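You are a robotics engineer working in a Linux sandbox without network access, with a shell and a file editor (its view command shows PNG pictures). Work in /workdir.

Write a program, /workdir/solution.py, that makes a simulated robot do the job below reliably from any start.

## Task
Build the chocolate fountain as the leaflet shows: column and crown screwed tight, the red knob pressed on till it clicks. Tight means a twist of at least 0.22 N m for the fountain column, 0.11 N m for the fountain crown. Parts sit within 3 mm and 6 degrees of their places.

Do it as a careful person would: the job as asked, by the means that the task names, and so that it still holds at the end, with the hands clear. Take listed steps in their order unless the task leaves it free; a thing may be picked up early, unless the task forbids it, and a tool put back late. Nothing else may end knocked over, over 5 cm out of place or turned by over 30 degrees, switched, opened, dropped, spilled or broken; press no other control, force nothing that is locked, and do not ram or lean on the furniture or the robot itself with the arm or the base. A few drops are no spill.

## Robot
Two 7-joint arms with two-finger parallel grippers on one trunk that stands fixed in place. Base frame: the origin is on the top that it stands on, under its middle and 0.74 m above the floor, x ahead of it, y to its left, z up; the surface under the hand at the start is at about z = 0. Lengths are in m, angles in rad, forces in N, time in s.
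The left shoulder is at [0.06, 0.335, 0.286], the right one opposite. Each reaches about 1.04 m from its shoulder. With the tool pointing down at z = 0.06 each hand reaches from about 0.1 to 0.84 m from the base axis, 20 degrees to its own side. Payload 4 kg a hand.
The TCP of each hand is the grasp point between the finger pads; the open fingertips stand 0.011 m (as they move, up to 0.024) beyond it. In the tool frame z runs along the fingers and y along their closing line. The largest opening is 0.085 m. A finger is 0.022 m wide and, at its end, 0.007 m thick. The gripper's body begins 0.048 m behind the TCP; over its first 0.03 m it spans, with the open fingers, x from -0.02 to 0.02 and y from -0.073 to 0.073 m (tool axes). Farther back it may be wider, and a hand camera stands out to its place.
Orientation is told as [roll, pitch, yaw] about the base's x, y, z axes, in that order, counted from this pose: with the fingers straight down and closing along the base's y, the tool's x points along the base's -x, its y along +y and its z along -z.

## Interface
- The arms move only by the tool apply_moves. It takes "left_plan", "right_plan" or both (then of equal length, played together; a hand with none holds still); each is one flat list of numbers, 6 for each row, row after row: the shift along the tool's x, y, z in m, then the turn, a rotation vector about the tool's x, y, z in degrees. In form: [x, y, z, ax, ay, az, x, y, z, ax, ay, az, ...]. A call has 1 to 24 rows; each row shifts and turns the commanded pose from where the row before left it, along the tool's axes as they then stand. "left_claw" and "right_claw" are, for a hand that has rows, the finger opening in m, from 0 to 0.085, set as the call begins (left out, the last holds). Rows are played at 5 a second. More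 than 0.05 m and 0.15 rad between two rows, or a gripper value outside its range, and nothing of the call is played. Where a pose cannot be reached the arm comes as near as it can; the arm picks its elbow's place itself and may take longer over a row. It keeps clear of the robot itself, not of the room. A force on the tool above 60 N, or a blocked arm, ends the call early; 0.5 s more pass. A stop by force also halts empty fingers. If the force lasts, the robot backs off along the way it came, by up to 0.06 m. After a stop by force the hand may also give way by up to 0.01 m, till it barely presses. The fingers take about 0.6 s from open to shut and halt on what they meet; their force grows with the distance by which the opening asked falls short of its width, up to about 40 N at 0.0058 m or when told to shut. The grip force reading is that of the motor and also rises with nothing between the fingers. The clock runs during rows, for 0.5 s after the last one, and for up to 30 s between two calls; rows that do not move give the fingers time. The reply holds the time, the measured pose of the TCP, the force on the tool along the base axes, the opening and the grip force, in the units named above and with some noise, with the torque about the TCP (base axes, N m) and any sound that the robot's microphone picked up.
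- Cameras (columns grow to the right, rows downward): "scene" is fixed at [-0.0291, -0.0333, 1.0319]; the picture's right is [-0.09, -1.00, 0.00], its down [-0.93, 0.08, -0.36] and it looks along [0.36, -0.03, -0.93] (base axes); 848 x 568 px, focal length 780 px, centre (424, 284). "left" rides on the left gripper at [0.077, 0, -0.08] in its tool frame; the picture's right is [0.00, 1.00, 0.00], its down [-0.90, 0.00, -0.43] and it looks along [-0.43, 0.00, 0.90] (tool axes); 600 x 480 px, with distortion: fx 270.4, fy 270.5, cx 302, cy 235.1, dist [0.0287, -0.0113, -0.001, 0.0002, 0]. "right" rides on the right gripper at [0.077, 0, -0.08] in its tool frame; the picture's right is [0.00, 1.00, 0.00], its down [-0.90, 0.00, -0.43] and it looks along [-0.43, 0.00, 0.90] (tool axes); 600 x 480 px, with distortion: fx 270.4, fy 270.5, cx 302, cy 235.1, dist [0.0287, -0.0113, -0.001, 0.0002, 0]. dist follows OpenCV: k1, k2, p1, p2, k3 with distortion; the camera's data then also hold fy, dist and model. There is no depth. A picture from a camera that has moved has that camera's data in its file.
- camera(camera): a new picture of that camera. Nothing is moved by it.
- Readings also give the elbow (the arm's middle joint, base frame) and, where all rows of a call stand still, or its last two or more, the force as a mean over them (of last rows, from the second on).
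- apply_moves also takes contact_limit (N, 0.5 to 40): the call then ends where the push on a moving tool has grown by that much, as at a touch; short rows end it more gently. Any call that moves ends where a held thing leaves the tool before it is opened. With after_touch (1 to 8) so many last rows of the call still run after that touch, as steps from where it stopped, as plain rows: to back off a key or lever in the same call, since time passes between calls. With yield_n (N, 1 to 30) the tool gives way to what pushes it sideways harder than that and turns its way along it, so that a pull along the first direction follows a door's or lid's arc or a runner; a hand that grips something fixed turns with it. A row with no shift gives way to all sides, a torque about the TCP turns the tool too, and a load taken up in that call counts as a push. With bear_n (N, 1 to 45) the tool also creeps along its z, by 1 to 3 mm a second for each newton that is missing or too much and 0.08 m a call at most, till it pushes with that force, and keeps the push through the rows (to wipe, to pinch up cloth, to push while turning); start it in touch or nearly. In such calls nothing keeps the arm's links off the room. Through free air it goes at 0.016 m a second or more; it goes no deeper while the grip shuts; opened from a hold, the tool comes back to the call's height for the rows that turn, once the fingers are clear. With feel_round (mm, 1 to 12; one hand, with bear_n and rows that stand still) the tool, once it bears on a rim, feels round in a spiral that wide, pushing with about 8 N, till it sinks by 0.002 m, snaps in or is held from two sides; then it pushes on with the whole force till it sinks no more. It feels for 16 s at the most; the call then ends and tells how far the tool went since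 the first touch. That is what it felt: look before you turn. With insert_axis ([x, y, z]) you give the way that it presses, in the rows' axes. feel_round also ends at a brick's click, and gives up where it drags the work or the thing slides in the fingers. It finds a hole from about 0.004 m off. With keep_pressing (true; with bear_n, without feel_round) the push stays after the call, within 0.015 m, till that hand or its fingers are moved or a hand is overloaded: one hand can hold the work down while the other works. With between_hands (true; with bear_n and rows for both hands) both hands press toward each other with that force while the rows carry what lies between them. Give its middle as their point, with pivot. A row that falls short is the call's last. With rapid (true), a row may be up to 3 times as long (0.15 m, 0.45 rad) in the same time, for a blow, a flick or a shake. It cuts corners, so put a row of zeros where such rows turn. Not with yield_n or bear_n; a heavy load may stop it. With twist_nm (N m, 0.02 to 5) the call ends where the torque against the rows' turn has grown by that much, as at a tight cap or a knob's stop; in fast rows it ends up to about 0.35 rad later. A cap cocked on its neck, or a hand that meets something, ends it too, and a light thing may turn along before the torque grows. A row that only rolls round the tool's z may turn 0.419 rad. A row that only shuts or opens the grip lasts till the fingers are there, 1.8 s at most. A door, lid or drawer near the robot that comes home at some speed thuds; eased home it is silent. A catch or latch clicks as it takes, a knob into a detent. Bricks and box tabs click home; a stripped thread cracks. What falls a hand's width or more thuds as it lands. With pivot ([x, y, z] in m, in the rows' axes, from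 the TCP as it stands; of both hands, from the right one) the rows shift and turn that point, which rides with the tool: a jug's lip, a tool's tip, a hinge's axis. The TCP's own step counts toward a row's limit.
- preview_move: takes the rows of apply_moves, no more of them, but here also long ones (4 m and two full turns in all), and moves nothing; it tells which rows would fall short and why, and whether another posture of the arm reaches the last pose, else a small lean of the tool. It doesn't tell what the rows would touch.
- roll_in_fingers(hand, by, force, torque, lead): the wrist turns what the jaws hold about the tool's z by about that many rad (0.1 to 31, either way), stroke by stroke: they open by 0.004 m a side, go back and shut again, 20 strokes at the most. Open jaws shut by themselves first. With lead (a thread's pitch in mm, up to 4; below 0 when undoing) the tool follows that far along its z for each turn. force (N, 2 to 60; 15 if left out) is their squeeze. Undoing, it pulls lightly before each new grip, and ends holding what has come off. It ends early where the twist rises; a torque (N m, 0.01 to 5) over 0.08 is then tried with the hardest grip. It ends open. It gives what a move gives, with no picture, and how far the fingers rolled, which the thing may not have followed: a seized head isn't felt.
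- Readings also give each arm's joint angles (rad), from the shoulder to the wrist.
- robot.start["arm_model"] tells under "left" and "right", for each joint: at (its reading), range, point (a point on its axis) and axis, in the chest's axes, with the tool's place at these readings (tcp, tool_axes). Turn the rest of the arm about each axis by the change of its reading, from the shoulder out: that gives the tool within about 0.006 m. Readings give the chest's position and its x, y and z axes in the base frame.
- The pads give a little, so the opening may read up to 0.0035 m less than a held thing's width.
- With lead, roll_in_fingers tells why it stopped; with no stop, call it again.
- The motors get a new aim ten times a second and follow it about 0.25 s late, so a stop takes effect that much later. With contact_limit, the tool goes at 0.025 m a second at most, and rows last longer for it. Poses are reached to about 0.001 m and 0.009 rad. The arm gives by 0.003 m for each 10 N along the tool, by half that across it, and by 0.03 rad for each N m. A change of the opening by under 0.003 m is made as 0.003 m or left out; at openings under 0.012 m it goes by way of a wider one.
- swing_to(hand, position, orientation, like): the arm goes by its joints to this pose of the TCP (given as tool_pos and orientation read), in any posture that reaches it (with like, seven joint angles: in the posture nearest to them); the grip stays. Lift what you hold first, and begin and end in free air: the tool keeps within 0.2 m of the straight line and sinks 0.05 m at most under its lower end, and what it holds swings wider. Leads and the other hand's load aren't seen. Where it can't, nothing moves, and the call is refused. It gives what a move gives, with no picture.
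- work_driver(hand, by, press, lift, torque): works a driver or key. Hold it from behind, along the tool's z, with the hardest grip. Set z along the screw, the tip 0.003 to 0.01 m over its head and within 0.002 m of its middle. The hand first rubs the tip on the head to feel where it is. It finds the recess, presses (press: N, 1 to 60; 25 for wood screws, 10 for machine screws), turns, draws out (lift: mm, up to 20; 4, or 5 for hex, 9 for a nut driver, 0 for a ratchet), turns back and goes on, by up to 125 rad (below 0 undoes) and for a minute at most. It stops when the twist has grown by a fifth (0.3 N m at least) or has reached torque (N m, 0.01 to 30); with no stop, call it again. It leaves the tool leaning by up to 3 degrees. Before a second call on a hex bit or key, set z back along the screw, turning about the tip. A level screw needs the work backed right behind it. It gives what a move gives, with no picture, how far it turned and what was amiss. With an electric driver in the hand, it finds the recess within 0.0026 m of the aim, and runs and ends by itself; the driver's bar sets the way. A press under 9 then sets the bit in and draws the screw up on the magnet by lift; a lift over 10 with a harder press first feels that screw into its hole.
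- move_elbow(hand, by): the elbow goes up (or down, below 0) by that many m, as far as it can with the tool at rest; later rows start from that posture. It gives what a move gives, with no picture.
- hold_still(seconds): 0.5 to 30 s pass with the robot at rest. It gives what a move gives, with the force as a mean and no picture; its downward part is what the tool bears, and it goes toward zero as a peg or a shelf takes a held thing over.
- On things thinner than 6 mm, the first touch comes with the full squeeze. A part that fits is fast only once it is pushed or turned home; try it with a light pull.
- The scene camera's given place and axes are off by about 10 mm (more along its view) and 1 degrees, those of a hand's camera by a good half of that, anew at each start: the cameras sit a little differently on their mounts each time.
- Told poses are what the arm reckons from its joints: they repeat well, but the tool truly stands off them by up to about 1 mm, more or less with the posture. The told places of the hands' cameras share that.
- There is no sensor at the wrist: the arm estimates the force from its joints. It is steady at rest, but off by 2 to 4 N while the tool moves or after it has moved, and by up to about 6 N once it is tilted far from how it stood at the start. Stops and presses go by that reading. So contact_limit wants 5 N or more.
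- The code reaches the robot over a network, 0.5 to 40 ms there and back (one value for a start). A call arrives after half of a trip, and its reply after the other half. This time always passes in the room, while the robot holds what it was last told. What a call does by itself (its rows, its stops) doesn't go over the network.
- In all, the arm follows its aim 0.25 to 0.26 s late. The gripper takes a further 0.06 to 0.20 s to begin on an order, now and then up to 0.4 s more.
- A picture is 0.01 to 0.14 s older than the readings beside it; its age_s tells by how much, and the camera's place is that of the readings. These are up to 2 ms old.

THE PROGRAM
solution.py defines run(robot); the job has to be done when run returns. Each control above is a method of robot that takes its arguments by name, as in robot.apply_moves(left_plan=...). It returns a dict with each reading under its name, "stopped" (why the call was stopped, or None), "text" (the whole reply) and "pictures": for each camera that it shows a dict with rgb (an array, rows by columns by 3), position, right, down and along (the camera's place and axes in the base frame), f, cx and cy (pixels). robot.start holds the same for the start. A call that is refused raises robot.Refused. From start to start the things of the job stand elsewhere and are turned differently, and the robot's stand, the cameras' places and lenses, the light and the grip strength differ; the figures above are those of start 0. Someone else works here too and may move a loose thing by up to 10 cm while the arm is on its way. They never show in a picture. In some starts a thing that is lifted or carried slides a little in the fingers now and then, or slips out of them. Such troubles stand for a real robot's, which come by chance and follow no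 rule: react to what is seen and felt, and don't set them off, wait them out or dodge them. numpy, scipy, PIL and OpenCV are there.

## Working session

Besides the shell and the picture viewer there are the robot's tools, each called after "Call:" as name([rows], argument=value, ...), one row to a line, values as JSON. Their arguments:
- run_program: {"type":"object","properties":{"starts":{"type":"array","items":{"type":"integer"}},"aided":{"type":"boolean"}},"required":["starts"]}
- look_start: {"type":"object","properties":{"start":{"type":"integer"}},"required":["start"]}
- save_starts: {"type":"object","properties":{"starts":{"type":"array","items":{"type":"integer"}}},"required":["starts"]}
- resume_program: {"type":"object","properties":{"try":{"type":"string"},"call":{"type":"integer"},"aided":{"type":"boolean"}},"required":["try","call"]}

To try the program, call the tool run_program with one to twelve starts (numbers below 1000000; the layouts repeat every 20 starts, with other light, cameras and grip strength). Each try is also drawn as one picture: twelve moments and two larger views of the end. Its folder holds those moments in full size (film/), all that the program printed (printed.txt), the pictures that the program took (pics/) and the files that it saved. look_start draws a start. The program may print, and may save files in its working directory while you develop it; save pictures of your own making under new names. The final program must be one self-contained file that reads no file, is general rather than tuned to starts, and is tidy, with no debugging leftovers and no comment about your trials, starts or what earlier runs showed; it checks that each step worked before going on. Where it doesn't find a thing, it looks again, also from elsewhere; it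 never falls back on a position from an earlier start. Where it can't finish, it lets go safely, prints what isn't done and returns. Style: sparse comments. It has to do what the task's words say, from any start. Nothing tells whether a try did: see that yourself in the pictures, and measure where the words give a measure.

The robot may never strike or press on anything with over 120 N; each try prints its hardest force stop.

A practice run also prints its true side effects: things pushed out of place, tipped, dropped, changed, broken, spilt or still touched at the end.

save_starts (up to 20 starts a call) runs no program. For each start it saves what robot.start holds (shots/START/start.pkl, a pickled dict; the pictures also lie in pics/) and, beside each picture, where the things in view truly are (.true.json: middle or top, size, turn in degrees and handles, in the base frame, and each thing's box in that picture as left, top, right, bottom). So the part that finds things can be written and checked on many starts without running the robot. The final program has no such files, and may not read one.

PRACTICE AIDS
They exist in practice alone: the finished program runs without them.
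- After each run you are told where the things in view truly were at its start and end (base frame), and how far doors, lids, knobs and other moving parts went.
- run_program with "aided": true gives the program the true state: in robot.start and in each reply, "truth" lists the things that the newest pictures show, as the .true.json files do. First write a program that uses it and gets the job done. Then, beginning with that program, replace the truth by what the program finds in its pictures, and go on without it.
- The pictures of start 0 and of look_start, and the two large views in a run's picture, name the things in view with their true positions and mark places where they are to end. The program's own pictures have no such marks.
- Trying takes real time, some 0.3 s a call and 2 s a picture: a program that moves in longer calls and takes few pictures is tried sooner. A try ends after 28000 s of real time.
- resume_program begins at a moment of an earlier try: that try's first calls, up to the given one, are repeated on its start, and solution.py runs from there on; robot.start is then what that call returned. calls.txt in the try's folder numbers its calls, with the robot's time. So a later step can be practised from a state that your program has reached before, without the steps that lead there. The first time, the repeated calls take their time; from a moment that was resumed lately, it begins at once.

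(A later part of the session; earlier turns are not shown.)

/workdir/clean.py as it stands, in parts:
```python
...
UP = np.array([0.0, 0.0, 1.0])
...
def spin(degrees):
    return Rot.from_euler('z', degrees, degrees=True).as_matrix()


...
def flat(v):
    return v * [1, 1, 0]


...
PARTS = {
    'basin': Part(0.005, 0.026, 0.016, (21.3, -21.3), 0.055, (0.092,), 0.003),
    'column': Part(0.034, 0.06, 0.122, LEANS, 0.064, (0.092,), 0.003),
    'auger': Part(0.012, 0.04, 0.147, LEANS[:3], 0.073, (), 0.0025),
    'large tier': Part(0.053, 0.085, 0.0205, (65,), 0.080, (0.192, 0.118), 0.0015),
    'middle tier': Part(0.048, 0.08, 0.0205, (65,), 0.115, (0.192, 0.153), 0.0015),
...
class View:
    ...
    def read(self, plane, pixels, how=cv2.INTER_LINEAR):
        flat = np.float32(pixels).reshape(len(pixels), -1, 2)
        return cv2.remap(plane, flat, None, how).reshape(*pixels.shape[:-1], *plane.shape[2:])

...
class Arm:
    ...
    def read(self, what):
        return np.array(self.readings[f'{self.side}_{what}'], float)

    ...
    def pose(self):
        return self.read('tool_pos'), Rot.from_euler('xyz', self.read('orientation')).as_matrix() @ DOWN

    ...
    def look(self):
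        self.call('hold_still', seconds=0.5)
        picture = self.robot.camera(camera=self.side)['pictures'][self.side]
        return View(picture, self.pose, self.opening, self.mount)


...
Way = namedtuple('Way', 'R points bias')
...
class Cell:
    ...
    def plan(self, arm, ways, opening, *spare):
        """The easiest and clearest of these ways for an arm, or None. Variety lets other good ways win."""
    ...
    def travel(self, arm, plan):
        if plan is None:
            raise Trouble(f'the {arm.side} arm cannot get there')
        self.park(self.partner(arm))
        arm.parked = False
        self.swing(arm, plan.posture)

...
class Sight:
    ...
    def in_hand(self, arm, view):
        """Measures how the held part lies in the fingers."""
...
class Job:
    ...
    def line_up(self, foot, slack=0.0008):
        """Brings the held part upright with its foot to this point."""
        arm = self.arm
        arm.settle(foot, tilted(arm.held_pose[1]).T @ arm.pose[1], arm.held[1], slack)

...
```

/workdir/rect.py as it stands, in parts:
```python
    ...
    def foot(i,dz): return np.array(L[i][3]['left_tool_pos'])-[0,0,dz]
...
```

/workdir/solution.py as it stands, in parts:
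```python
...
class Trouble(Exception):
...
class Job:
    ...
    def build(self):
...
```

```bash
cd /workdir && sed -n 860,1217p solution.py
```

```text
        pivot = float(-arm.held[1] @ arm.held[2])
        still, slid = (fit([view], SHAPES[name], arm.held_pose, spread, self.cell.others(name), pivot)
                       for spread in ((0.001, 0.002, 0.02), (0.003, 0.005, 0.08)))
        pose, score = slid if slid[1] > still[1] + 0.1 else still
        if score > SEEN:
            arm.hold(name, pose)

    def seat(self, view, name):
        """The point of the fountain's axis, at the table's height, that the named part has to be lined up with."""
        cell = self.cell
        axis, seen = flat(cell.places['base'][0]), False
        for mate in {'basin': ['base'], 'column': ['base'], 'knob': ['crown', 'auger']}.get(name, ['base', 'column']):
            shape = cell.shape(mate)
            pose, score = fit([view], shape, (axis + UP * cell.built[mate], UP), (0.0015, 0.0005, 0.002),
                              cell.others(mate), shape.height / 2)
            if score > SEEN - 0.07:
                axis, seen = flat(carried(pose, UP * shape.height)), True
        if not seen:
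            raise Trouble('the fountain is not where it had been seen')
        return axis

    def on_fountain(self, view, name, height):
        """The pose of a part that is on the fountain at about this height, or None."""
        cell, shape = self.cell, SHAPES[name]
        pose, score = fit([view], shape, (cell.places['base'][0] + UP * height, UP),
                          (0.0012, 0.003, 0.001 / shape.height), cell.others(name), shape.height / 2)
        return pose if score > SEEN else None


ATTEMPTS = 7


class Job:
    def __init__(self, robot):
        self.cell = Cell(robot)
        self.sight = Sight(self.cell)
        self.arm = self.cell.arms[0]
        self.taken_from = None
        self.brought = None
        self.steps = [('find the parts', self.sight.survey)]
        for name in PARTS:
            self.steps.append((f'put on the {name}', self.put_on, name))
            if name in SCREWED:
                self.steps.append((f'screw the {name} tight', self.screw, name))
        self.steps.append(('press the knob home', self.press, 'knob'))

    def build(self):
        while self.steps:
            task, step, *arguments = self.steps[0]
            for attempt in range(ATTEMPTS):
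                self.cell.variety = 0.4 * max(0, attempt - 1)
                try:
                    if attempt:
                        self.back_off()
                    step(*arguments)
                    break
                except Trouble as trouble:
                    print(f'While trying to {task}: {trouble}.')
            else:
                raise Trouble(f'could not {task}')
            self.steps.pop(0)

    def withdraw(self):
        """Puts back what is still held, and takes the hands clear."""
        cell, arm = self.cell, self.arm
        self.back_off()
        if arm.held:
            name, (plan, foot) = arm.held[0], self.taken_from
            cell.travel(arm, plan)
            self.line_up(flat(foot) + UP * cell.ceiling)
            self.lower(flat(foot), foot[2] - 0.008)
            self.let_go(name)
        for arm in cell.arms:
            cell.park(arm)

    def back_off(self):
        arm = self.arm
        p, R = arm.pose
        if not arm.held and p[2] < self.cell.ceiling:
            arm.grip(0.085 if arm.opening > 0.03 else 0.03)
            arm.line(p - 0.04 * R[:, 2])
        self.cell.rise(arm)

    def pick_ways(self, arm, name, lean):
        foot, axis = self.cell.places[name]
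        grip, hand, back = grasp(name, lean)
        for azimuth in range(0, 360, 15):
            frame = tilted(axis) @ spin(azimuth)
            p, R = foot + frame @ grip, frame @ hand
            hover = p - back * R[:, 2]
            lifted = flat(p) + UP * (self.cell.ceiling + grip[2])
            yield Way(R, [flat(hover) + UP * max(hover[2], self.cell.headroom(arm, R)), hover, p, lifted],
                      abs(lean) / 60)

    def place_ways(self, name, foot, axis, hand):
        """Ways onto the fountain for a part that lies so in the axes of a hand turned so."""
        cell = self.cell
        base = flat(cell.places['base'][0])
        top = base + UP * cell.shape('base').height
        back = grasp(name, PARTS[name].leans[0])[2]
        for azimuth in range(0, 360, 15):
            R = spin(azimuth) @ tilted(hand @ axis).T @ hand
            over, seated = (base + UP * z - R @ foot for z in (cell.ceiling, PARTS[name].rest))
            ray = R[:, 2] - UP * max(0, 0.65 + R[2, 2])
            clear = seated - back * R[:, 2]
            yield Way(R, [aimed(top, R, ray, over[2]), over, seated, clear, flat(clear) + UP * (top[2] + 0.06)], 0)

    def choose_grasp(self, name):
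        """The arm and the way of taking a part that also let it be put on."""
        cell, part = self.cell, PARTS[name]
        on_axis = np.linalg.norm(flat(cell.places[name][0] - cell.places['base'][0])) < 0.02
        options = []
        for arm in cell.arms:
            for lean in part.leans:
                grip, hand, _ = grasp(name, lean)
                take = cell.plan(arm, self.pick_ways(arm, name, lean), part.opening, name, *['base'] * int(on_axis))
                put = take and cell.plan(arm, self.place_ways(name, -grip @ hand, UP @ hand, hand), part.opening,
                                         name, 'base')
                if put:
                    options.append((take.cost + put.cost + 0.1 * (arm is not self.arm), arm, lean, take))
        if not options:
            del cell.places[name]
            raise Trouble(f'there is no way to take the {name}')
        return min(options, key=lambda option: option[0])[1:]

    def pick(self, name):
        cell, part = self.cell, PARTS[name]
        arm, lean, plan = self.choose_grasp(name)
        self.arm, R = arm, plan.R
        cell.travel(arm, plan)
        self.sight.check_on(arm.look())
        foot, axis = cell.places[name]
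        hover, aim = plan.points[1:3]
        grip, back, pivot = aim - foot, hover - aim, grasp(name, lean)[0][2]
        arm.go(hover, R, claw=part.opening)
        for allowed in (0.015, 0.004):
            if not self.sight.locate(arm.look(), name):
                del cell.places[name]
                raise Trouble(f'the {name} is not where it had been seen')
            now = cell.places[name]
            shift = now[0] + grip + pivot * (now[1] - axis) - aim
            if np.linalg.norm(shift) > allowed:
                raise Trouble(f'the {name} has been moved')
            aim = aim + shift
            if np.linalg.norm(arm.pose[0] - aim) > 0.01:
                arm.settle(aim + back, R, slack=0.002)
                arm.go(aim, R, step=0.01, contact_limit=8)
        arm.settle(aim, R)
        arm.grip(0.0)
        if not part.width - 0.0035 < arm.opening < part.width + 0.004:
            raise Trouble(f'the fingers did not close on the {name}')
        arm.hold(name, cell.places.pop(name))
        self.brought = None
        cell.sounds.clear()
        if now[0][2] < 0.02:
            self.taken_from = plan, now[0]
        arm.go(arm.pose[0] + UP * 0.035, R, step=0.01)
        cell.rise(arm)

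    def put_on(self, name):
        cell, part = self.cell, PARTS[name]
        if not self.arm.held and name not in cell.places:
            near = self.arm.pose[0]
            if self.brought == name and self.sits(self.come_over(name, cell.ceiling)[0], name):
                return
            if name not in cell.places:
                self.sight.search(name, near)
        if not self.arm.held:
            self.pick(name)
        arm = self.arm
        cell.travel(arm, cell.plan(arm, self.place_ways(name, *arm.held[1:], arm.pose[1]), part.opening, 'base'))
        self.brought, expected = name, cell.places['base'][0]
        view = arm.look()
        self.sight.in_hand(arm, view)
        if not self.sight.locate(view, 'base'):
            self.sight.search('base', expected)
            raise Trouble('the base was not where it had been seen')
        if np.linalg.norm(cell.places['base'][0] - expected) > 0.02:
            raise Trouble('the base has been moved')
        seat = self.sight.seat(view, name)
        self.line_up(seat + UP * cell.ceiling, 0.002 if part.sights else 0.0008)
        for height in part.sights:
            if height > cell.shape('base').height:
                arm.go(arm.pose[0] + seat + UP * height - arm.held_pose[0])
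            else:
                self.lower(seat, height)
            view = arm.look()
            self.sight.in_hand(arm, view)
            seat = self.sight.seat(view, name)
            self.line_up(seat + UP * arm.held_pose[0][2])
        self.insert(name, seat)
        self.let_go(name)
        if not self.sits(arm.look(), name):
            raise Trouble(f'the {name} does not sit right')

    def sits(self, view, name):
        """Tells whether a part rests on its seat, and notes what is seen of it."""
        cell, rest = self.cell, PARTS[name].rest
        pose = self.sight.on_fountain(view, name, rest)
        if pose and abs(pose[0][2] - rest) < 0.004 and pose[1][2] > np.cos(0.08):
            cell.built[name] = rest
        elif pose:
            cell.places[name] = pose
        return name in cell.built

    def line_up(self, foot, slack=0.0008):
        """Brings the held part upright with its foot to this point."""
        arm = self.arm
        arm.settle(foot, tilted(arm.held_pose[1]).T @ arm.pose[1], arm.held[1], slack)

    def lower(self, seat, height, step=0.004):
        """Lowers the held part along the axis; tells whether something bore it before this height."""
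        arm = self.arm
        for _ in range(12):
            foot = arm.held_pose[0]
            if foot[2] < height + 0.0015:
                return False
            goal = seat + UP * max(height, foot[2] - 22 * step)
            stopped = arm.line(arm.pose[0] + goal - foot, step=step, contact_limit=6)
            if stopped and arm.held_pose[0][2] > foot[2] - 0.001:
                break
        return True

    def insert(self, name, seat):
        """Lowers the held part till its seat bears it, trying to the sides where it catches on a rim."""
        arm, part = self.arm, PARTS[name]
        across = flat(arm.pose[1][:, 1])
        for tries, (x, y) in enumerate(((0, 0), (0, 0), (1, 0), (-1, 0), (0, 1), (0, -1), (2, 0), (-2, 0))):
            beside = seat + part.play * (x * unit(np.cross(across, UP)) + y * unit(across))
            if tries:
                self.line_up(beside + UP * (arm.held_pose[0][2] + 0.005))
            if not (self.lower(beside, part.rest + 0.007) or self.lower(beside, part.rest - 0.009, 0.002)):
                raise Trouble(f'nothing bore the {name}')
            # Deep in the column the auger is guided, and settles by its own weight.
            if name == 'auger' and arm.held_pose[0][2] < part.rest + 0.02:
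                return
            view = arm.look()
            self.sight.in_hand(arm, view)
            seat, foot = self.sight.seat(view, name), arm.held_pose[0]
            down = foot[2] < part.rest + (0.004 if 'tier' in name else 0.002)
            if down and np.linalg.norm(flat(foot) - seat) < 0.004:
                return
        raise Trouble(f'the {name} did not go down to its seat')

    def let_go(self, name):
        arm, part = self.arm, PARTS[name]
        p, R = arm.pose
        arm.held = None
        arm.grip(part.opening)
        arm.go(p - grasp(name, part.leans[0])[2] * R[:, 2], R, step=0.015)

    def come_over(self, name, grip_height, wound=False):
        """Brings a hand straight above the fountain, and gives its view from there."""
        cell, opening = self.cell, PARTS[name].opening
        base = flat(cell.places['base'][0])
        top = cell.built.get(name, PARTS[name].rest) + SHAPES[name].height
        hover = base + UP * max(cell.ceiling + 0.025, top + 0.045)
        options = []
        for arm in cell.arms:
            ways = [Way(orient(yaw), [hover, base + UP * grip_height], 0) for yaw in range(0, 360, 15)]
            if wound:
                ways = [way for way in ways
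                        if -2.6 < arm.chain.postures(hover[None], way.R)[0, 6] * arm.chain.signs[6] < -2.1]
            plan = cell.plan(arm, ways, opening, 'base')
            if plan:
                options.append((plan.cost + (arm is not self.arm), arm, plan))
        if not options:
            raise Trouble(f'no hand reaches the {name}')
        _, arm, plan = min(options, key=lambda option: option[0])
        self.arm = arm
        cell.travel(arm, plan)
        if abs(arm.opening - opening) > 0.005:
            arm.grip(opening)
        view = arm.look()
        if not self.sight.locate(view, 'base'):
            self.sight.search('base', base)
            raise Trouble('the fountain was not where it had been seen')
        if np.linalg.norm(flat(cell.places['base'][0]) - base) > 0.015:
            raise Trouble('the fountain has been moved')
        return view, plan.R

    def top_of(self, view, name):
        pose = self.sight.on_fountain(view, name, self.cell.built[name])
        if pose is None:
            raise Trouble(f'the {name} was not seen on the fountain')
        return carried(pose, UP * SHAPES[name].height)

    def screw(self, name):
        cell, part = self.cell, PARTS[name]
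        grip = grasp(name, 0)[0][2]
        view, R = self.come_over(name, cell.built[name] + grip, wound=True)
        arm, axis = self.arm, flat(self.top_of(view, name))
        hover = axis + UP * arm.pose[0][2]
        arm.settle(hover, R, slack=0.002)
        arm.go(axis + UP * (cell.built[name] + grip), R, step=0.01, contact_limit=8)
        wound, reply = arm.joints[6], {'stopped': None}
        for stroke in range(4):
            if stroke:
                back = np.degrees(abs(arm.joints[6] - wound))
                arm.play(np.tile([0, 0, 0, 0, 0, -back / 16], (16, 1)), part.opening)
            arm.settle(axis + UP * (cell.built[name] + grip), R)
            reply = arm.call('roll_in_fingers', hand=arm.side, by=4.0, force=25, torque=SEATING_TWIST,
                             lead=THREAD_PITCH * 1000)
            sunk = reply.get('fingers rolled', 0) * THREAD_PITCH / (2 * np.pi)
            cell.built[name] = max(cell.built[name] - sunk, part.rest - THREAD_LENGTH)
            if reply['stopped']:
                break
        tight = reply['stopped'] and any(self.twist_borne(name) >= PROOF_TWIST for _ in range(4))
        arm.grip(part.opening)
        arm.go(hover)
        height = self.top_of(arm.look(), name)[2] - SHAPES[name].height
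        if not tight or height > part.rest - THREAD_LENGTH + 0.0025:
            cell.built[name] = np.clip(height, part.rest - THREAD_LENGTH, part.rest)
            raise Trouble(f'the {name} is not tight yet')
        cell.built[name] = part.rest - THREAD_LENGTH

    def twist_borne(self, name):
        """Turns a part on by small steps. The reading drifts with motion, so the twist is its fall on release."""
        arm = self.arm
        arm.grip(0.0)
        slack = loaded = arm.read('ft_torque')[2]
        for _ in range(10):
            arm.play([[0, 0, 0, 0, 0, 0.6]] + [[0] * 6] * 3)
            loaded = arm.read('ft_torque')[2]
            if loaded - slack > PROOF_TWIST + 0.04:
                break
        arm.grip(PARTS[name].width + 0.008)
        return loaded - arm.read('ft_torque')[2]

    def press(self, name):
        view, R = self.come_over(name, self.cell.shape('base').height + 0.02)
        arm, top = self.arm, self.top_of(view, name)
        arm.grip(0.0)
        touch = top + UP * finger_reach(0.0)
        arm.settle(touch + UP * 0.006, R)
        if not arm.line(touch - UP * 0.009, step=0.002, contact_limit=6):
            raise Trouble(f'the fingers did not meet the {name}')
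        for force in (20, 32, 45):
            arm.play(np.zeros((8, 6)), bear_n=force)
            clicked = any('snap' in sound or 'click' in sound for sound in self.cell.sounds)
            if clicked:
                break
        arm.line(arm.pose[0] + UP * 0.04)
        if not clicked:
            raise Trouble(f'the {name} did not click')


def run(robot):
    job = Job(robot)
    try:
        job.build()
        print('The fountain is built.')
    except Trouble as trouble:
        print(f'Stopped: {trouble}. Not done: {", ".join(step[0] for step in job.steps)}.')
    try:
        job.withdraw()
    except Trouble as trouble:
        print(f'The hands are not clear: {trouble}.')
```

```bash
cd /workdir && cat build.sh; echo ----; cat mkupto.sh; echo ----; cat mkdrop.sh; echo ----; cat drop.py; echo ----; cat dev.py; ls runs | tail -20
```

```text
#!/bin/bash
# build.sh [dev] : joins src/ into solution.py
cd /workdir
python3 - "$@" <<'P'
import glob,sys
t='\n\n\n'.join(open(f).read().strip('\n') for f in sorted(glob.glob('src/*.py')))+'\n'
open('clean.py','w').write(t)
for extra in sys.argv[1:]: t+='\n\n'+open(extra+'.py').read()
open('solution.py','w').write(t)
P
----
#!/bin/bash
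cd /workdir; ./build.sh dev; cat >> solution.py <<P

_build0 = Job.build
def _build(self):
    del self.steps[$1:]
    _build0(self)
Job.build = _build
P
python3 -c "import solution"
----
#!/bin/bash
cd /workdir; ./build.sh dev; echo "DROPS = $1" >> solution.py; sed 's/^_DROP = .*/_DROP = DROPS/' drop.py >> solution.py; python3 -c "import solution"
----
_DROP = eval(open('/workdir/drop.txt').read()) if False else DROPS
_call0, _build0 = Arm.call, Job.build
def _call(self, control, **k):
    r = _call0(self, control, **k)
    if self.held and self.held[0] in _D['drops'] and control != 'hold_still':
        name, who = self.held[0], _who(1, 6)
        when = _D['drops'][name]
        hit = dict(A='rise' in who, B='swing' in who, C='line_up' in who, D='lower' in who or ('go<put_on' in who))[when[0]]
        if hit and when[1:] == 'h':
            p, R = self.pose
            self.held = None; self.line(p + [0, 0, 0.0]); hit = True
        if hit:
            del _D['drops'][name]; self.held = None
            p = self.pose[0]
            _call0(self, 'apply_moves', **{self.side + '_plan': [0.0] * 24, self.side + '_claw': min(0.085, PARTS[name].width + 0.03)})
            _call0(self, 'hold_still', seconds=2)
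            _call0(self, 'apply_moves', **{self.side + '_plan': [0.0] * 24, self.side + '_claw': 0.0})
            t = [x for x in self.robot.r.camera(camera='scene').get('truth', []) if x['name'] == _LONG[name]]
            print('DROP', name, when, p, [(x['centre'], x['tilt']) for x in t])
            raise Trouble(f'the {name} slipped from the fingers')
    return r
Arm.call = _call
def _build(self):
    rng = np.random.default_rng(int(abs(self.arm.pose[0][0]) * 1e4))
    _D['drops'] = {n: str(rng.choice(list(w))) for n, w in _DROP.items()}
    last = max(i for i, s in enumerate(self.steps) if s[0][11:] in _DROP)
    del self.steps[last + 1:]
    _build0(self)
Job.build = _build
ATTEMPTS = 3
----
import pickle, sys, time, traceback
_LOG = []
_print = print
def print(*a, **k):
    s = ' '.join(map(str, a)); _LOG.append(s)
    if not s.startswith((' ', '==')): _print(s)
np.set_printoptions(precision=4, suppress=True, linewidth=220)
_LONG = {'base':'fountain base','basin':'fountain basin','column':'fountain column','auger':'fountain auger','large tier':'large fountain tier','middle tier':'middle fountain tier','small tier':'small fountain tier','crown':'fountain crown','knob':'auger knob'}
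_D = dict(n=0, looks=[], fits=[], truth={}, depth=0, t0=time.process_time(), job=None)
def _who(k=2, n=3):
    f = sys._getframe(k); out = []
    while f and len(out) < n:
        if f.f_code.co_name not in ('call', 'play', 'line', '<lambda>', '<listcomp>', '<genexpr>', '<dictcomp>', '_wrapped', '_fit', '_detect', 'build', '_look'): out.append(f.f_code.co_name)
        f = f.f_back
    return '<'.join(out)
class _Robot:
    def __init__(s, r): s.r, s.start, s.Refused = r, r.start, r.Refused
    def __getattr__(s, name):
        def _wrapped(**k):
            try: r = getattr(s.r, name)(**k)
            except s.r.Refused as e:
                print('REFUSED', name, e, k if name != 'apply_moves' else ''); raise
            _D['n'] += 1
            if name == 'camera':
                _D['truth'] = {t['name']: t for t in r.get('truth', [])}; _D['pic'] = r['pictures'][k['camera']]
            elif name != 'hold_still':
                h = k.get('hand') or ('left' if 'left_plan' in k else 'right')
                extra = [l[:110] for l in r['text'].split('\n') if not l.startswith(('time:', 'left_', 'right_', 'chest', 'left joints', 'right joints'))]
                dq = ' dq %.2f' % np.abs(np.array(r[h + '_joint angles']) - k['like']).max() if 'like' in k else ''
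                print('  #%d %.0fs %s %s p%s o%s F%s w%.4f q%s%s %s' % (_D['n'], r['time'], h[0], _who(), np.array(r[h + '_tool_pos']), np.degrees(r[h + '_orientation']).round(1), r[h + '_wrist_force'], r[h + '_grip_width'], np.round(r[h + '_joint angles'], 1), dq, ('>> ' + str(extra)) if extra else ''))
            return r
        return _wrapped
_look0, _fit0, _detect0, _mount0, _run0 = Arm.look, fit, detect, solve_mount, run
def _look(self):
    v = _look0(self); v.index = len(_D['looks']); v.truth = _D['truth']
    P = dict(_D['pic']); P['rgb'] = cv2.imencode('.png', np.asarray(P['rgb']))[1]
    _D['looks'].append(dict(side=self.side, picture=P, tool=v.tool, opening=v.opening, mount=self.mount.copy(), truth=_D['truth'], call=_D['n'], who=_who()))
    return v
Arm.look = _look
def _name(shape): return next((n for n, s in SHAPES.items() if s is shape), 'stack%d' % len(getattr(shape, 'sections')))
def _report(kind, views, shape, start, pose, score, others, extra):
    n = _name(shape); err = ''
    t = views[-1].truth.get(_LONG.get(n, 'fountain base'))
    if t and pose is not None:
        h = SHAPES.get(n, SHAPES['base']).height
        err = ' err %s tilt %s' % (((pose[0] + pose[1] * h / 2 - t['centre']) * 1000).round(1), t['tilt'])
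    print('     %s v%s %s %s: %.2f %s%s' % (kind, [v.index for v in views] if len(views) < 3 else 'all', _who(3, 2), n, score, '' if pose is None else '%s ax%s' % (pose[0], pose[1][:2].round(3)), err))
    _D['fits'].append(dict(kind=kind, views=[v.index for v in views], mount=[getattr(v, 'used', None) for v in views], name=n, start=start, pose=pose, score=score, others=[(_name(s), p) for s, p in others], extra=extra, who=_who(3, 2), built=dict(_D['job'].cell.built)))
def _fit(views, shape, pose, spread, others=(), pivot=0.0):
    r = _fit0(views, shape, pose, spread, others, pivot)
    if not _D['depth'] and 'survey' not in _who(2, 1): _report('fit', views, shape, pose, *r, others, (spread, pivot))
    return r
def _detect(views, shape, middle, half, z, taken=(), doubt=LEVEL):
    _D['depth'] += 1
    r = _detect0(views, shape, middle, half, z, taken, doubt)
    _D['depth'] -= 1
    if views: _report('det', views, shape, middle, *r, taken, (half, z, doubt))
    return r
def solve_mount(sightings, mount):
    r = _mount0(sightings, mount); print('     mount', len(sightings), (r[0][:3] * 1000).round(1), np.degrees(r[0][3:]).round(2), 'misfit %.2f' % r[1]); return r
_remount0 = View.remount
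def _remount(self, mount): self.used = mount; _remount0(self, mount)
View.remount = _remount
fit, detect = _fit, _detect
_init0 = Job.__init__
def _init(self, robot): _init0(self, robot); _D['job'] = self
Job.__init__ = _init
for _m in ('put_on', 'screw', 'press'):
    def _mk(f, m):
        def _wrapped(self, name):
            print('==', m, name, 'cpu %.0f' % (time.process_time() - _D['t0']))
            c = self.cell
            _D.setdefault('states', {})[_D['n']] = dict(step=(m, name), places=dict(c.places), built=dict(c.built), far=c.far, left=c.left, fixtures=c.fixtures, mounts=[a.mount for a in c.arms], held=[a.held for a in c.arms], parked=[a.parked for a in c.arms], arm=c.arms.index(self.arm), steps=len(self.steps))
            return f(self, name)
        return _wrapped
    setattr(Job, _m, _mk(getattr(Job, _m), _m))
def _yaws(arm):
    if 'truth' not in arm.robot.start: return ''
    t = {x['name']: x for x in arm.robot.r.camera(camera=arm.side)['truth']}; _D['n'] += 1
    return '[%s]' % ' '.join('%.0f' % t[n]['yaw'] for n in ('fountain base', 'fountain column', 'fountain crown') if n in t and t[n]['centre'][2] > 0.03)
_twist0, _come0 = Job.twist_borne, Job.come_over
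def _twist(self, name):
    a = _yaws(self.arm); r = _twist0(self, name); print('     TWIST', name, a, '%.2f' % r, _yaws(self.arm)); return r
def _come(self, name, *a, **k):
    r = _come0(self, name, *a, **k); print('     TWIST over', name, _yaws(self.arm)); return r
Job.twist_borne, Job.come_over = _twist, _come
def run(robot):
    try: _run0(_Robot(robot))
    except Exception: print(traceback.format_exc())
    finally:
        pickle.dump({k: _D.get(k) for k in ('looks', 'fits', 'states')}, open('log.pkl', 'wb'))
        print('calls', _D['n'], 'looks', len(_D['looks']), 'cpu %.0f' % (time.process_time() - _D['t0']))

        open('log.txt', 'w').write('\n'.join(_LOG))
039_start7
039_start8
039_start9
040_start110
040_start115
040_start116
040_start117
040_start118
040_start119
041_start1
041_start12
041_start13
041_start17
041_start27
041_start47
041_start6
041_start8
042_start10
042_start14
042_start15
```

```bash
cd /workdir && cat > mkfail.sh <<'E'
#!/bin/bash
cd /workdir; ./build.sh dev; cat >> solution.py <<P

_insert0 = Job.insert
def _insert(self, name, seat):
    if name == '$1': raise Trouble('forced')
    return _insert0(self, name, seat)
Job.insert = _insert
ATTEMPTS = 2
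P
python3 -c "import solution"
E
chmod +x mkfail.sh; ./mkfail.sh auger
```

```text
(no output)
```

Call:
run_program(starts=[3,9], aided=true)

```text
start 3: the program ran to its end; ended at 330 s after 164 calls; force stops 0; side effects: none; picture: runs/043_start3/film.png
truly, at the start (base frame, m): fountain base middle [0.347, 0.018, 0.042], turned -94.0 degrees; fountain basin middle [0.356, 0.362, 0.021], turned -89.0 degrees; fountain auger middle [0.287, 0.211, 0.097], turned -89.0 degrees; large fountain tier middle [0.344, -0.3, 0.02], turned -98.0 degrees; middle fountain tier middle [0.232, -0.159, 0.02], turned -98.0 degrees; small fountain tier middle [0.198, -0.3, 0.02], turned -98.0 degrees; fountain column middle [0.397, 0.213, 0.079], turned -89.0 degrees; fountain crown middle [0.212, 0.4, 0.019], turned -89.0 degrees; auger knob middle [0.213, 0.3, 0.016], turned -89.0 degrees; leaflet middle [0.588, 0.028, 0.133], turned -90.0 degrees; basin tray middle [0.316, 0.317, 0.017], turned -89.0 degrees; tier tray middle [0.292, -0.238, 0.006], turned -98.0 degrees
truly, at the end (base frame, m): fountain base middle [0.347, 0.018, 0.042], turned -93.0 degrees; fountain basin middle [0.346, 0.018, 0.072], turned 137.0 degrees; fountain auger middle [0.288, 0.21, 0.097], turned -88.0 degrees; large fountain tier middle [0.344, -0.3, 0.02], turned -98.0 degrees; middle fountain tier middle [0.232, -0.159, 0.02], turned -98.0 degrees; small fountain tier middle [0.198, -0.3, 0.02], turned -98.0 degrees; fountain column middle [0.347, 0.018, 0.133], turned -126.0 degrees; fountain crown middle [0.212, 0.4, 0.019], turned -89.0 degrees; auger knob middle [0.213, 0.3, 0.016], turned -89.0 degrees
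While trying to put on the auger: forced.
While trying to put on the auger: forced.
Stopped: could not put on the auger. Not done: put on the auger, put on the large tier, put on the middle tier, put on the small tier, put on the crown, screw the crown tight, put on the knob, press the knob home.
calls 164 looks 31 cpu 53

start 9: the program ran to its end; ended at 339 s after 161 calls; force stops 0; side effects: none; picture: runs/043_start9/film.png
truly, at the start (base frame, m): fountain base middle [0.388, -0.052, 0.042], turned -105.0 degrees; fountain basin middle [0.405, 0.274, 0.021], turned -89.0 degrees; fountain auger middle [0.339, 0.122, 0.097], turned -89.0 degrees; large fountain tier middle [0.383, -0.381, 0.02], turned -85.0 degrees; middle fountain tier middle [0.244, -0.267, 0.02], turned -85.0 degrees; small fountain tier middle [0.24, -0.413, 0.02], turned -85.0 degrees; fountain column middle [0.449, 0.125, 0.079], turned -89.0 degrees; fountain crown middle [0.261, 0.31, 0.019], turned -89.0 degrees; auger knob middle [0.264, 0.21, 0.016], turned -89.0 degrees; basin tray middle [0.366, 0.228, 0.017], turned -89.0 degrees; leaflet middle [0.636, -0.045, 0.133], turned -90.0 degrees; tier tray middle [0.319, -0.331, 0.006], turned -85.0 degrees
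truly, at the end (base frame, m): fountain base middle [0.388, -0.052, 0.042], turned -105.0 degrees; fountain basin middle [0.389, -0.052, 0.072], turned 77.0 degrees; fountain auger middle [0.426, 0.194, 0.015], turned 17.0 degrees; large fountain tier middle [0.383, -0.381, 0.02], turned -85.0 degrees; middle fountain tier middle [0.244, -0.267, 0.02], turned -85.0 degrees; small fountain tier middle [0.24, -0.413, 0.02], turned -85.0 degrees; fountain column middle [0.388, -0.052, 0.133], turned -156.0 degrees; fountain crown middle [0.261, 0.31, 0.019], turned -89.0 degrees; auger knob middle [0.264, 0.21, 0.016], turned -89.0 degrees
While trying to put on the basin: the basin has been moved.
While trying to put on the auger: forced.
While trying to put on the auger: forced.
Stopped: could not put on the auger. Not done: put on the auger, put on the large tier, put on the middle tier, put on the small tier, put on the crown, screw the crown tight, put on the knob, press the knob home.
calls 161 looks 33 cpu 53
```

```bash
cd /workdir && tail -42 runs/043_start9/log.txt | cut -c1-260; echo; tail -16 runs/043_start3/log.txt | cut -c1-260
```

```text
== put_on auger cpu 50
  #132 284s l swing<swing<travel p[0.3373 0.1208 0.2521] o[ -0.2   0.  -75.1] F[-0.1, -2.5, 0.2] w0.0605 q[ 0.6  0.2  0.   1.9 -0.   1.1 -2.5] dq 0.01 
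     fit v[28] locate<check_on stack3: 0.69 [ 0.3887 -0.0528  0.0003] ax[-0.004  0.   ] err [ 0.5 -0.8 -0.2] tilt 0
     fit v[28] locate<check_on auger: 0.73 [0.3381 0.1229 0.0067] ax[0. 0.] err [-0.9  0.9 -0.3] tilt 0
     fit v[28] locate<check_on large tier: 0.62 [ 0.3835 -0.3831  0.004 ] ax[-0.  0.] err [ 0.5 -2.1  0. ] tilt 0
     fit v[28] locate<check_on knob: 0.88 [0.2638 0.2095 0.004 ] ax[-0. -0.] err [-0.2 -0.5 -0.5] tilt 0
  #135 287s l go<pick<put_on p[0.3387 0.1217 0.2275] o[ -0.2   0.1 -75.2] F[-0.4, -1.4, 3.0] w0.0403 q[ 0.6  0.2  0.   1.9 -0.   1.  -2.5] 
     fit v[29] locate<pick auger: 0.66 [0.3384 0.1229 0.0067] ax[-0. -0.] err [-0.6  0.9 -0.3] tilt 0
  #138 291s l go<pick<put_on p[0.3384 0.1224 0.178 ] o[ -0.2   0.1 -75.2] F[0.6, -0.7, 2.0] w0.0399 q[ 0.6  0.3  0.   2.  -0.   0.9 -2.5] 
     fit v[30] locate<pick auger: 0.62 [0.3385 0.123  0.0068] ax[ 0.001 -0.   ] err [-0.4  0.9 -0.2] tilt 0
  #141 293s l grip<pick<put_on p[0.3384 0.1224 0.178 ] o[ -0.2   0.1 -75.2] F[0.6, -0.7, 2.0] w0.0119 q[ 0.6  0.3  0.   2.  -0.   0.9 -2.5] 
  #142 295s l go<pick<put_on p[0.3383 0.1227 0.2131] o[ -0.2   0.1 -75.2] F[0.3, -1.6, 0.4] w0.0119 q[ 0.6  0.2  0.   2.  -0.   1.  -2.5] 
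  #143 296s l go<rise<pick p[0.3371 0.1231 0.3984] o[ -0.2   0.1 -75.2] F[2.2, -3.7, 1.8] w0.0119 q[ 0.6  0.1  0.   1.5 -0.   1.6 -2.5] 
  #144 300s l swing<swing<travel p[ 0.3216 -0.0925  0.3984] o[  -0.1    0.1 -150.2] F[1.0, -0.7, 1.8] w0.0119 q[ 1.   0.5 -0.   1.   0.   1.7 -1.5] dq 0.02 
     fit v[31] in_hand<put_on auger: 0.86 [ 0.3208 -0.0932  0.2283] ax[0.01  0.003] err [ 0.7 -0.9  0.3] tilt 0
     fit v[31] in_hand<put_on auger: 0.87 [ 0.3211 -0.093   0.2293] ax[0.014 0.006] err [ 1.3 -0.5  1.2] tilt 0
     fit v[31] locate<put_on stack3: 0.79 [ 0.3891 -0.0535  0.0001] ax[-0.004  0.   ] err [ 1.  -1.4 -0.4] tilt 0
     fit v[31] seat<put_on stack3: 0.79 [ 0.3889 -0.0534 -0.0001] ax[-0.002  0.   ] err [ 0.9 -1.4 -0.6] tilt 0
     fit v[31] seat<put_on column: 0.76 [ 0.3888 -0.0532  0.058 ] ax[-0.003 -0.001] err [ 0.6 -1.3 -0.5] tilt 0
  #147 303s l go<settle<line_up p[ 0.3879 -0.0533  0.3969] o[  -0.2    0.6 -150.3] F[-1.1, -2.2, -0.4] w0.0119 q[ 0.9  0.5  0.   0.9  0.   1.7 -1.4] 
While trying to put on the auger: forced.
== put_on auger cpu 53
  #148 304s l swing<swing<travel p[ 0.3107 -0.0739  0.3976] o[   0.1    0.7 -165.1] F[0.6, -2.2, 0.4] w0.0119 q[ 1.   0.4 -0.   1.1  0.   1.7 -1.3] dq 0.01 
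     fit v[32] in_hand<put_on auger: 0.81 [ 0.3126 -0.0743  0.2292] ax[-0.005 -0.001] err [ 1.1 -0.4  3.2] tilt 0
     fit v[32] in_hand<put_on auger: 0.81 [ 0.3129 -0.0742  0.2302] ax[-0.002  0.   ] err [ 1.8 -0.2  4.2] tilt 0
     fit v[32] locate<put_on stack3: 0.76 [ 0.389  -0.0533 -0.    ] ax[-0.004  0.   ] err [ 0.8 -1.3 -0.5] tilt 0
     fit v[32] seat<put_on stack3: 0.75 [ 0.3888 -0.0533 -0.0001] ax[-0.002 -0.   ] err [ 0.7 -1.3 -0.6] tilt 0
     fit v[32] seat<put_on column: 0.62 [ 0.3883 -0.0535  0.058 ] ax[-0.002  0.001] err [ 0.2 -1.5 -0.5] tilt 0
  #151 307s l go<settle<line_up p[ 0.3871 -0.0541  0.395 ] o[   0.     0.6 -165. ] F[0.4, -0.7, 1.6] w0.0119 q[ 0.9  0.5  0.   1.   0.   1.7 -1.1] 
  #152 307s l go<settle<line_up p[ 0.386  -0.0532  0.3949] o[   0.     0.6 -165. ] F[0.7, -0.7, 0.9] w0.0119 q[ 0.9  0.5  0.   1.   0.   1.7 -1.1] 
While trying to put on the auger: forced.
Stopped: could not put on the auger. Not done: put on the auger, put on the large tier, put on the middle tier, put on the small tier, put on the crown, screw the crown tight, put on the knob, press the knob home.
  #153 312s l swing<swing<travel p[0.3375 0.1205 0.2524] o[  0.2   0.1 -75.1] F[-0.8, -2.8, 2.1] w0.0115 q[ 0.7  0.2  0.   1.9  0.   1.1 -2.5] dq 0.01 
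  #154 314s l go<settle<line_up p[0.3377 0.1232 0.3951] o[  0.2   0.  -75.1] F[-0.5, -1.4, 0.2] w0.0115 q[ 0.6  0.1  0.   1.5  0.   1.6 -2.5] 
  #155 319s l lower<withdraw<run p[0.338  0.1228 0.3068] o[  0.2   0.  -75.1] F[-0.2, -0.5, 1.9] w0.0115 q[ 0.6  0.1  0.   1.7  0.   1.3 -2.5] 
  #156 324s l lower<withdraw<run p[0.3378 0.1229 0.2197] o[  0.2   0.1 -75.1] F[-0.3, -3.9, 2.2] w0.0115 q[ 0.6  0.2 -0.   1.9  0.   1.  -2.5] 
  #157 327s l lower<withdraw<run p[0.3379 0.1231 0.1661] o[  0.2   0.1 -75.1] F[0.4, 0.3, 3.2] w0.0115 q[ 0.6  0.3 -0.   2.   0.   0.8 -2.5] 
  #158 329s l grip<let_go<withdraw p[0.3379 0.123  0.1672] o[  0.2   0.  -75.1] F[0.3, -0.9, 2.2] w0.0403 q[ 0.6  0.3 -0.   2.   0.   0.8 -2.5] 
  #159 330s l go<let_go<withdraw p[0.3377 0.1231 0.2149] o[  0.2   0.  -75.1] F[-0.2, -1.5, -1.9] w0.0403 q[ 0.6  0.2  0.   2.   0.   1.  -2.5] 
  #160 331s l go<rise<swing p[0.3377 0.1232 0.2523] o[  0.2   0.  -75.1] F[-0.4, 0.0, 2.5] w0.0403 q[ 0.6  0.2  0.   1.9  0.   1.1 -2.5] 
  #161 339s l swing<swing<park p[0.2495 0.3086 0.45  ] o[   0.1    0.3 -179.9] F[2.7, 0.2, 0.2] w0.0403 q[ 0.1 -0.3  0.   1.6  0.   1.8 -0.1] dq 0.02 
calls 161 looks 33 cpu 53

  #152 301s l go<settle<line_up p[0.3479 0.017  0.3982] o[   0.1    0.3 -164.7] F[0.7, -0.6, 0.3] w0.0115 q[ 0.8  0.3  0.   1.3 -0.   1.6 -1.1] 
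While trying to put on the auger: forced.
Stopped: could not put on the auger. Not done: put on the auger, put on the large tier, put on the middle tier, put on the small tier, put on the crown, screw the crown tight, put on the knob, press the knob home.
  #153 304s l swing<swing<travel p[0.2885 0.2105 0.2516] o[   0.    -0.2 -120.1] F[0.6, -0.2, 0.7] w0.0115 q[ 0.7 -0.1  0.2  2.1  0.   1.1 -1.5] dq 0.18 
  #154 306s l go<settle<line_up p[0.288  0.2099 0.3989] o[   0.     0.6 -119.8] F[0.3, 0.7, 1.1] w0.0115 q[ 0.6 -0.1  0.1  1.7  0.   1.6 -1.6] 
  #155 306s l go<settle<line_up p[0.2894 0.2099 0.3972] o[  -0.1    0.7 -119.9] F[0.2, 0.1, 2.4] w0.0115 q[ 0.6 -0.1  0.1  1.7  0.   1.6 -1.6] 
  #156 307s l go<settle<line_up p[0.2886 0.209  0.3982] o[  -0.1    0.7 -119.9] F[0.1, 0.8, 2.1] w0.0115 q[ 0.7 -0.1  0.1  1.7  0.   1.6 -1.6] 
  #157 312s l lower<withdraw<run p[0.2895 0.21   0.3106] o[  -0.1    0.7 -119.8] F[-0.4, -1.1, 1.6] w0.0115 q[ 0.6 -0.1  0.1  1.9  0.   1.3 -1.6] 
  #158 317s l lower<withdraw<run p[0.2884 0.2085 0.2232] o[  -0.1    0.7 -119.8] F[-1.1, -0.6, -0.1] w0.0115 q[ 0.6 -0.   0.1  2.2  0.   1.  -1.6] 
  #159 321s l lower<withdraw<run p[0.2889 0.2089 0.1783] o[  -0.1    0.7 -119.8] F[-0.1, -0.1, 4.4] w0.0115 q[ 0.6  0.1  0.1  2.3  0.   0.8 -1.5] >> ['stopped in row 14 (left hand): the force on the tool changed by as much as was asked; the commanded pose now 
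  #160 322s l lower<withdraw<run p[0.289  0.2089 0.1783] o[  -0.1    0.7 -119.8] F[-0.1, -0.1, 3.6] w0.0115 q[ 0.6  0.1  0.1  2.3  0.   0.8 -1.5] >> ['stopped in row 2 (left hand): the force on the tool changed by as much as was asked; the commanded pose now l
  #161 323s l grip<let_go<withdraw p[0.289  0.2089 0.1783] o[  -0.1    0.7 -119.8] F[-0.1, -0.2, 3.4] w0.0403 q[ 0.6  0.1  0.1  2.3  0.   0.8 -1.5] 
  #162 325s l go<let_go<withdraw p[0.2884 0.209  0.2277] o[   0.     0.7 -119.9] F[0.9, 0.1, 2.1] w0.0403 q[ 0.6 -0.   0.1  2.2  0.   1.  -1.6] 
  #163 326s l go<rise<swing p[0.2885 0.2089 0.2524] o[   0.     0.7 -119.8] F[0.4, -1.8, 1.4] w0.0403 q[ 0.6 -0.1  0.1  2.1  0.   1.1 -1.6] 
  #164 330s l swing<swing<park p[0.2497 0.3084 0.4498] o[   0.     0.1 -179.9] F[-0.5, -0.5, 1.1] w0.0403 q[ 0.1 -0.3  0.   1.6  0.   1.8 -0.1] dq 0.00 
calls 164 looks 31 cpu 53
```

View /workdir/runs/043_start9/film.png

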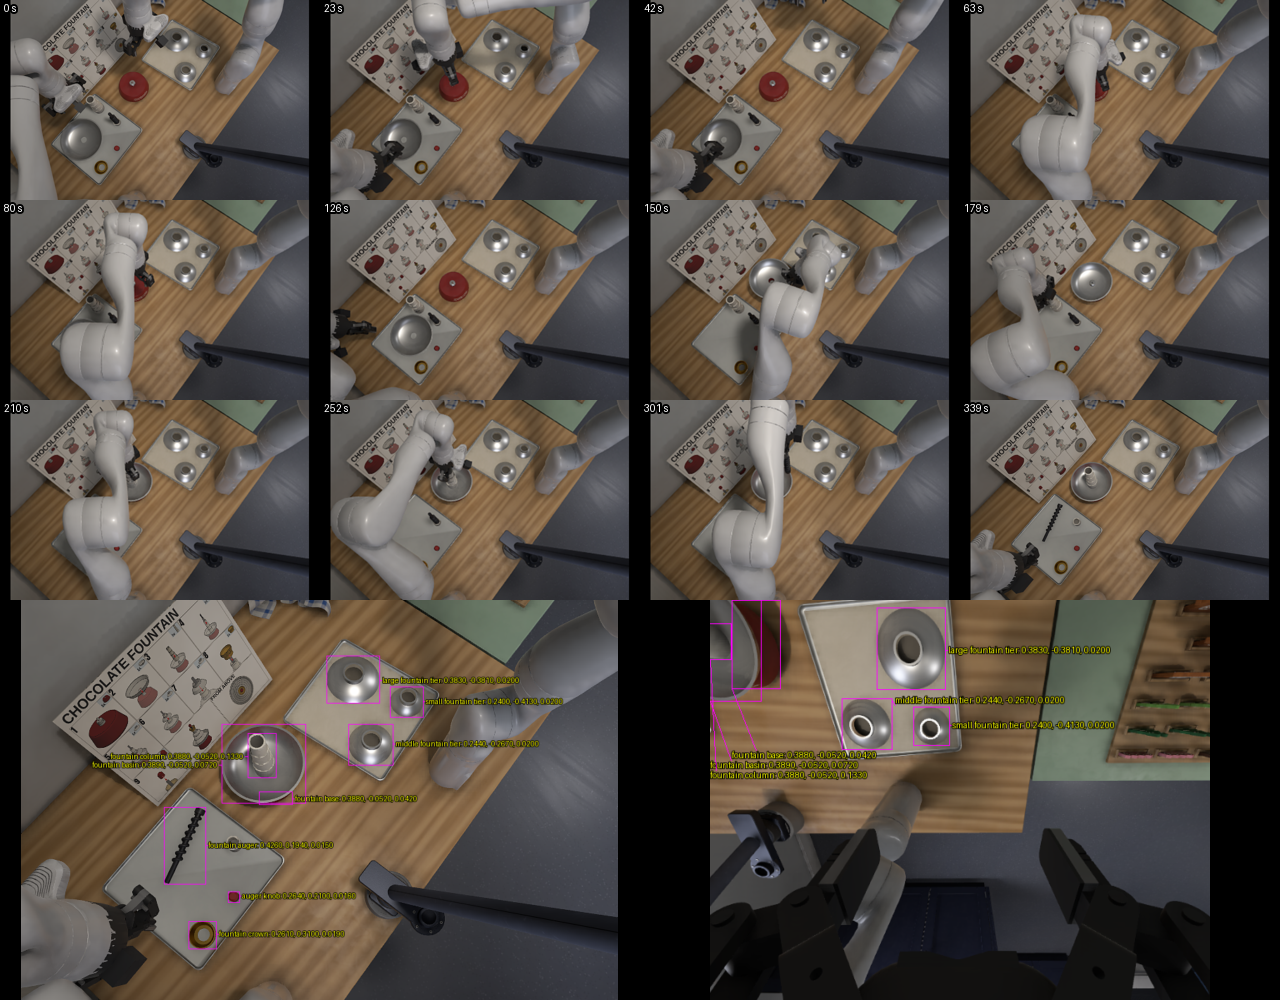

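```bash
cd /workdir && PYTHONPATH=/workdir python3 - <<'E'
import re
p='src/g_job.py'; t=open(p).read()
old='''            name, (plan, foot) = arm.held[0], self.taken_from
            cell.travel(arm, plan)
            self.line_up(flat(foot) + UP * cell.ceiling)
'''
new='''            name, foot = arm.held[0], self.taken_from
            hands = [spin(azimuth) @ arm.pose[1] for azimuth in range(0, 360, 15)]
            ways = [Way(R, [flat(foot) + UP * z - R @ arm.held[1] for z in (cell.ceiling, foot[2])], 0) for R in hands]
            cell.travel(arm, cell.plan(arm, ways, PARTS[name].opening))
            self.sight.in_hand(arm, arm.look())
            self.line_up(flat(foot) + UP * cell.ceiling)
'''
assert old in t; t=t.replace(old,new)
old='self.taken_from = plan, now[0]'
assert old in t; t=t.replace(old,'self.taken_from = now[0]')
open(p,'w').write(t)
E
./mkfail.sh auger; awk 'length>120' clean.py
```

```text
(no output)
```

Call:
run_program(starts=[3,9], aided=true)

```text
start 3: the program ran to its end; ended at 334 s after 170 calls; force stops 0; side effects: none; picture: runs/044_start3/film.png
truly, at the start (base frame, m): fountain base middle [0.347, 0.018, 0.042], turned -94.0 degrees; fountain basin middle [0.356, 0.362, 0.021], turned -89.0 degrees; fountain auger middle [0.287, 0.211, 0.097], turned -89.0 degrees; large fountain tier middle [0.344, -0.3, 0.02], turned -98.0 degrees; middle fountain tier middle [0.232, -0.159, 0.02], turned -98.0 degrees; small fountain tier middle [0.198, -0.3, 0.02], turned -98.0 degrees; fountain column middle [0.397, 0.213, 0.079], turned -89.0 degrees; fountain crown middle [0.212, 0.4, 0.019], turned -89.0 degrees; auger knob middle [0.213, 0.3, 0.016], turned -89.0 degrees; leaflet middle [0.588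, 0.028, 0.133], turned -90.0 degrees; basin tray middle [0.316, 0.317, 0.017], turned -89.0 degrees; tier tray middle [0.292, -0.238, 0.006], turned -98.0 degrees
truly, at the end (base frame, m): fountain base middle [0.347, 0.018, 0.042], turned -94.0 degrees; fountain basin middle [0.347, 0.019, 0.072], turned 139.0 degrees; fountain auger middle [0.287, 0.212, 0.097], turned -118.0 degrees; large fountain tier middle [0.344, -0.3, 0.02], turned -98.0 degrees; middle fountain tier middle [0.232, -0.159, 0.02], turned -98.0 degrees; small fountain tier middle [0.198, -0.3, 0.02], turned -98.0 degrees; fountain column middle [0.347, 0.018, 0.133], turned -126.0 degrees; fountain crown middle [0.212, 0.4, 0.019], turned -89.0 degrees; auger knob middle [0.213, 0.3, 0.016], turned -89.0 degrees
While trying to put on the basin: the basin has been moved.
While trying to put on the auger: forced.
While trying to put on the auger: forced.
Stopped: could not put on the auger. Not done: put on the auger, put on the large tier, put on the middle tier, put on the small tier, put on the crown, screw the crown tight, put on the knob, press the knob home.
calls 170 looks 34 cpu 50

start 9: the program ran to its end; ended at 361 s after 182 calls; force stops 0; side effects: none; picture: runs/044_start9/film.png
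truly, at the start (base frame, m): fountain base middle [0.388, -0.052, 0.042], turned -105.0 degrees; fountain basin middle [0.405, 0.274, 0.021], turned -89.0 degrees; fountain auger middle [0.339, 0.122, 0.097], turned -89.0 degrees; large fountain tier middle [0.383, -0.381, 0.02], turned -85.0 degrees; middle fountain tier middle [0.244, -0.267, 0.02], turned -85.0 degrees; small fountain tier middle [0.24, -0.413, 0.02], turned -85.0 degrees; fountain column middle [0.449, 0.125, 0.079], turned -89.0 degrees; fountain crown middle [0.261, 0.31, 0.019], turned -89.0 degrees; auger knob middle [0.264, 0.21, 0.016], turned -89.0 degrees; basin tray middle [0.366, 0.228, 0.017], turned -89.0 degrees; leaflet middle [0.636, -0.045, 0.133], turned -90.0 degrees; tier tray middle [0.319, -0.331, 0.006], turned -85.0 degrees
truly, at the end (base frame, m): fountain base middle [0.388, -0.052, 0.042], turned -105.0 degrees; fountain basin middle [0.389, -0.053, 0.072], turned 77.0 degrees; fountain auger middle [0.338, 0.123, 0.097], turned -88.0 degrees; large fountain tier middle [0.383, -0.381, 0.02], turned -85.0 degrees; middle fountain tier middle [0.244, -0.267, 0.02], turned -85.0 degrees; small fountain tier middle [0.24, -0.413, 0.02], turned -85.0 degrees; fountain column middle [0.388, -0.052, 0.133], turned -156.0 degrees; fountain crown middle [0.261, 0.31, 0.019], turned -89.0 degrees; auger knob middle [0.264, 0.21, 0.016], turned -89.0 degrees
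While trying to put on the basin: the basin has been moved.
While trying to put on the auger: forced.
While trying to put on the auger: forced.
Stopped: could not put on the auger. Not done: put on the auger, put on the large tier, put on the middle tier, put on the small tier, put on the crown, screw the crown tight, put on the knob, press the knob home.
calls 182 looks 34 cpu 48
```

```bash
cd /workdir && ./mkfail.sh "large tier"
```

```text
(no output)
```

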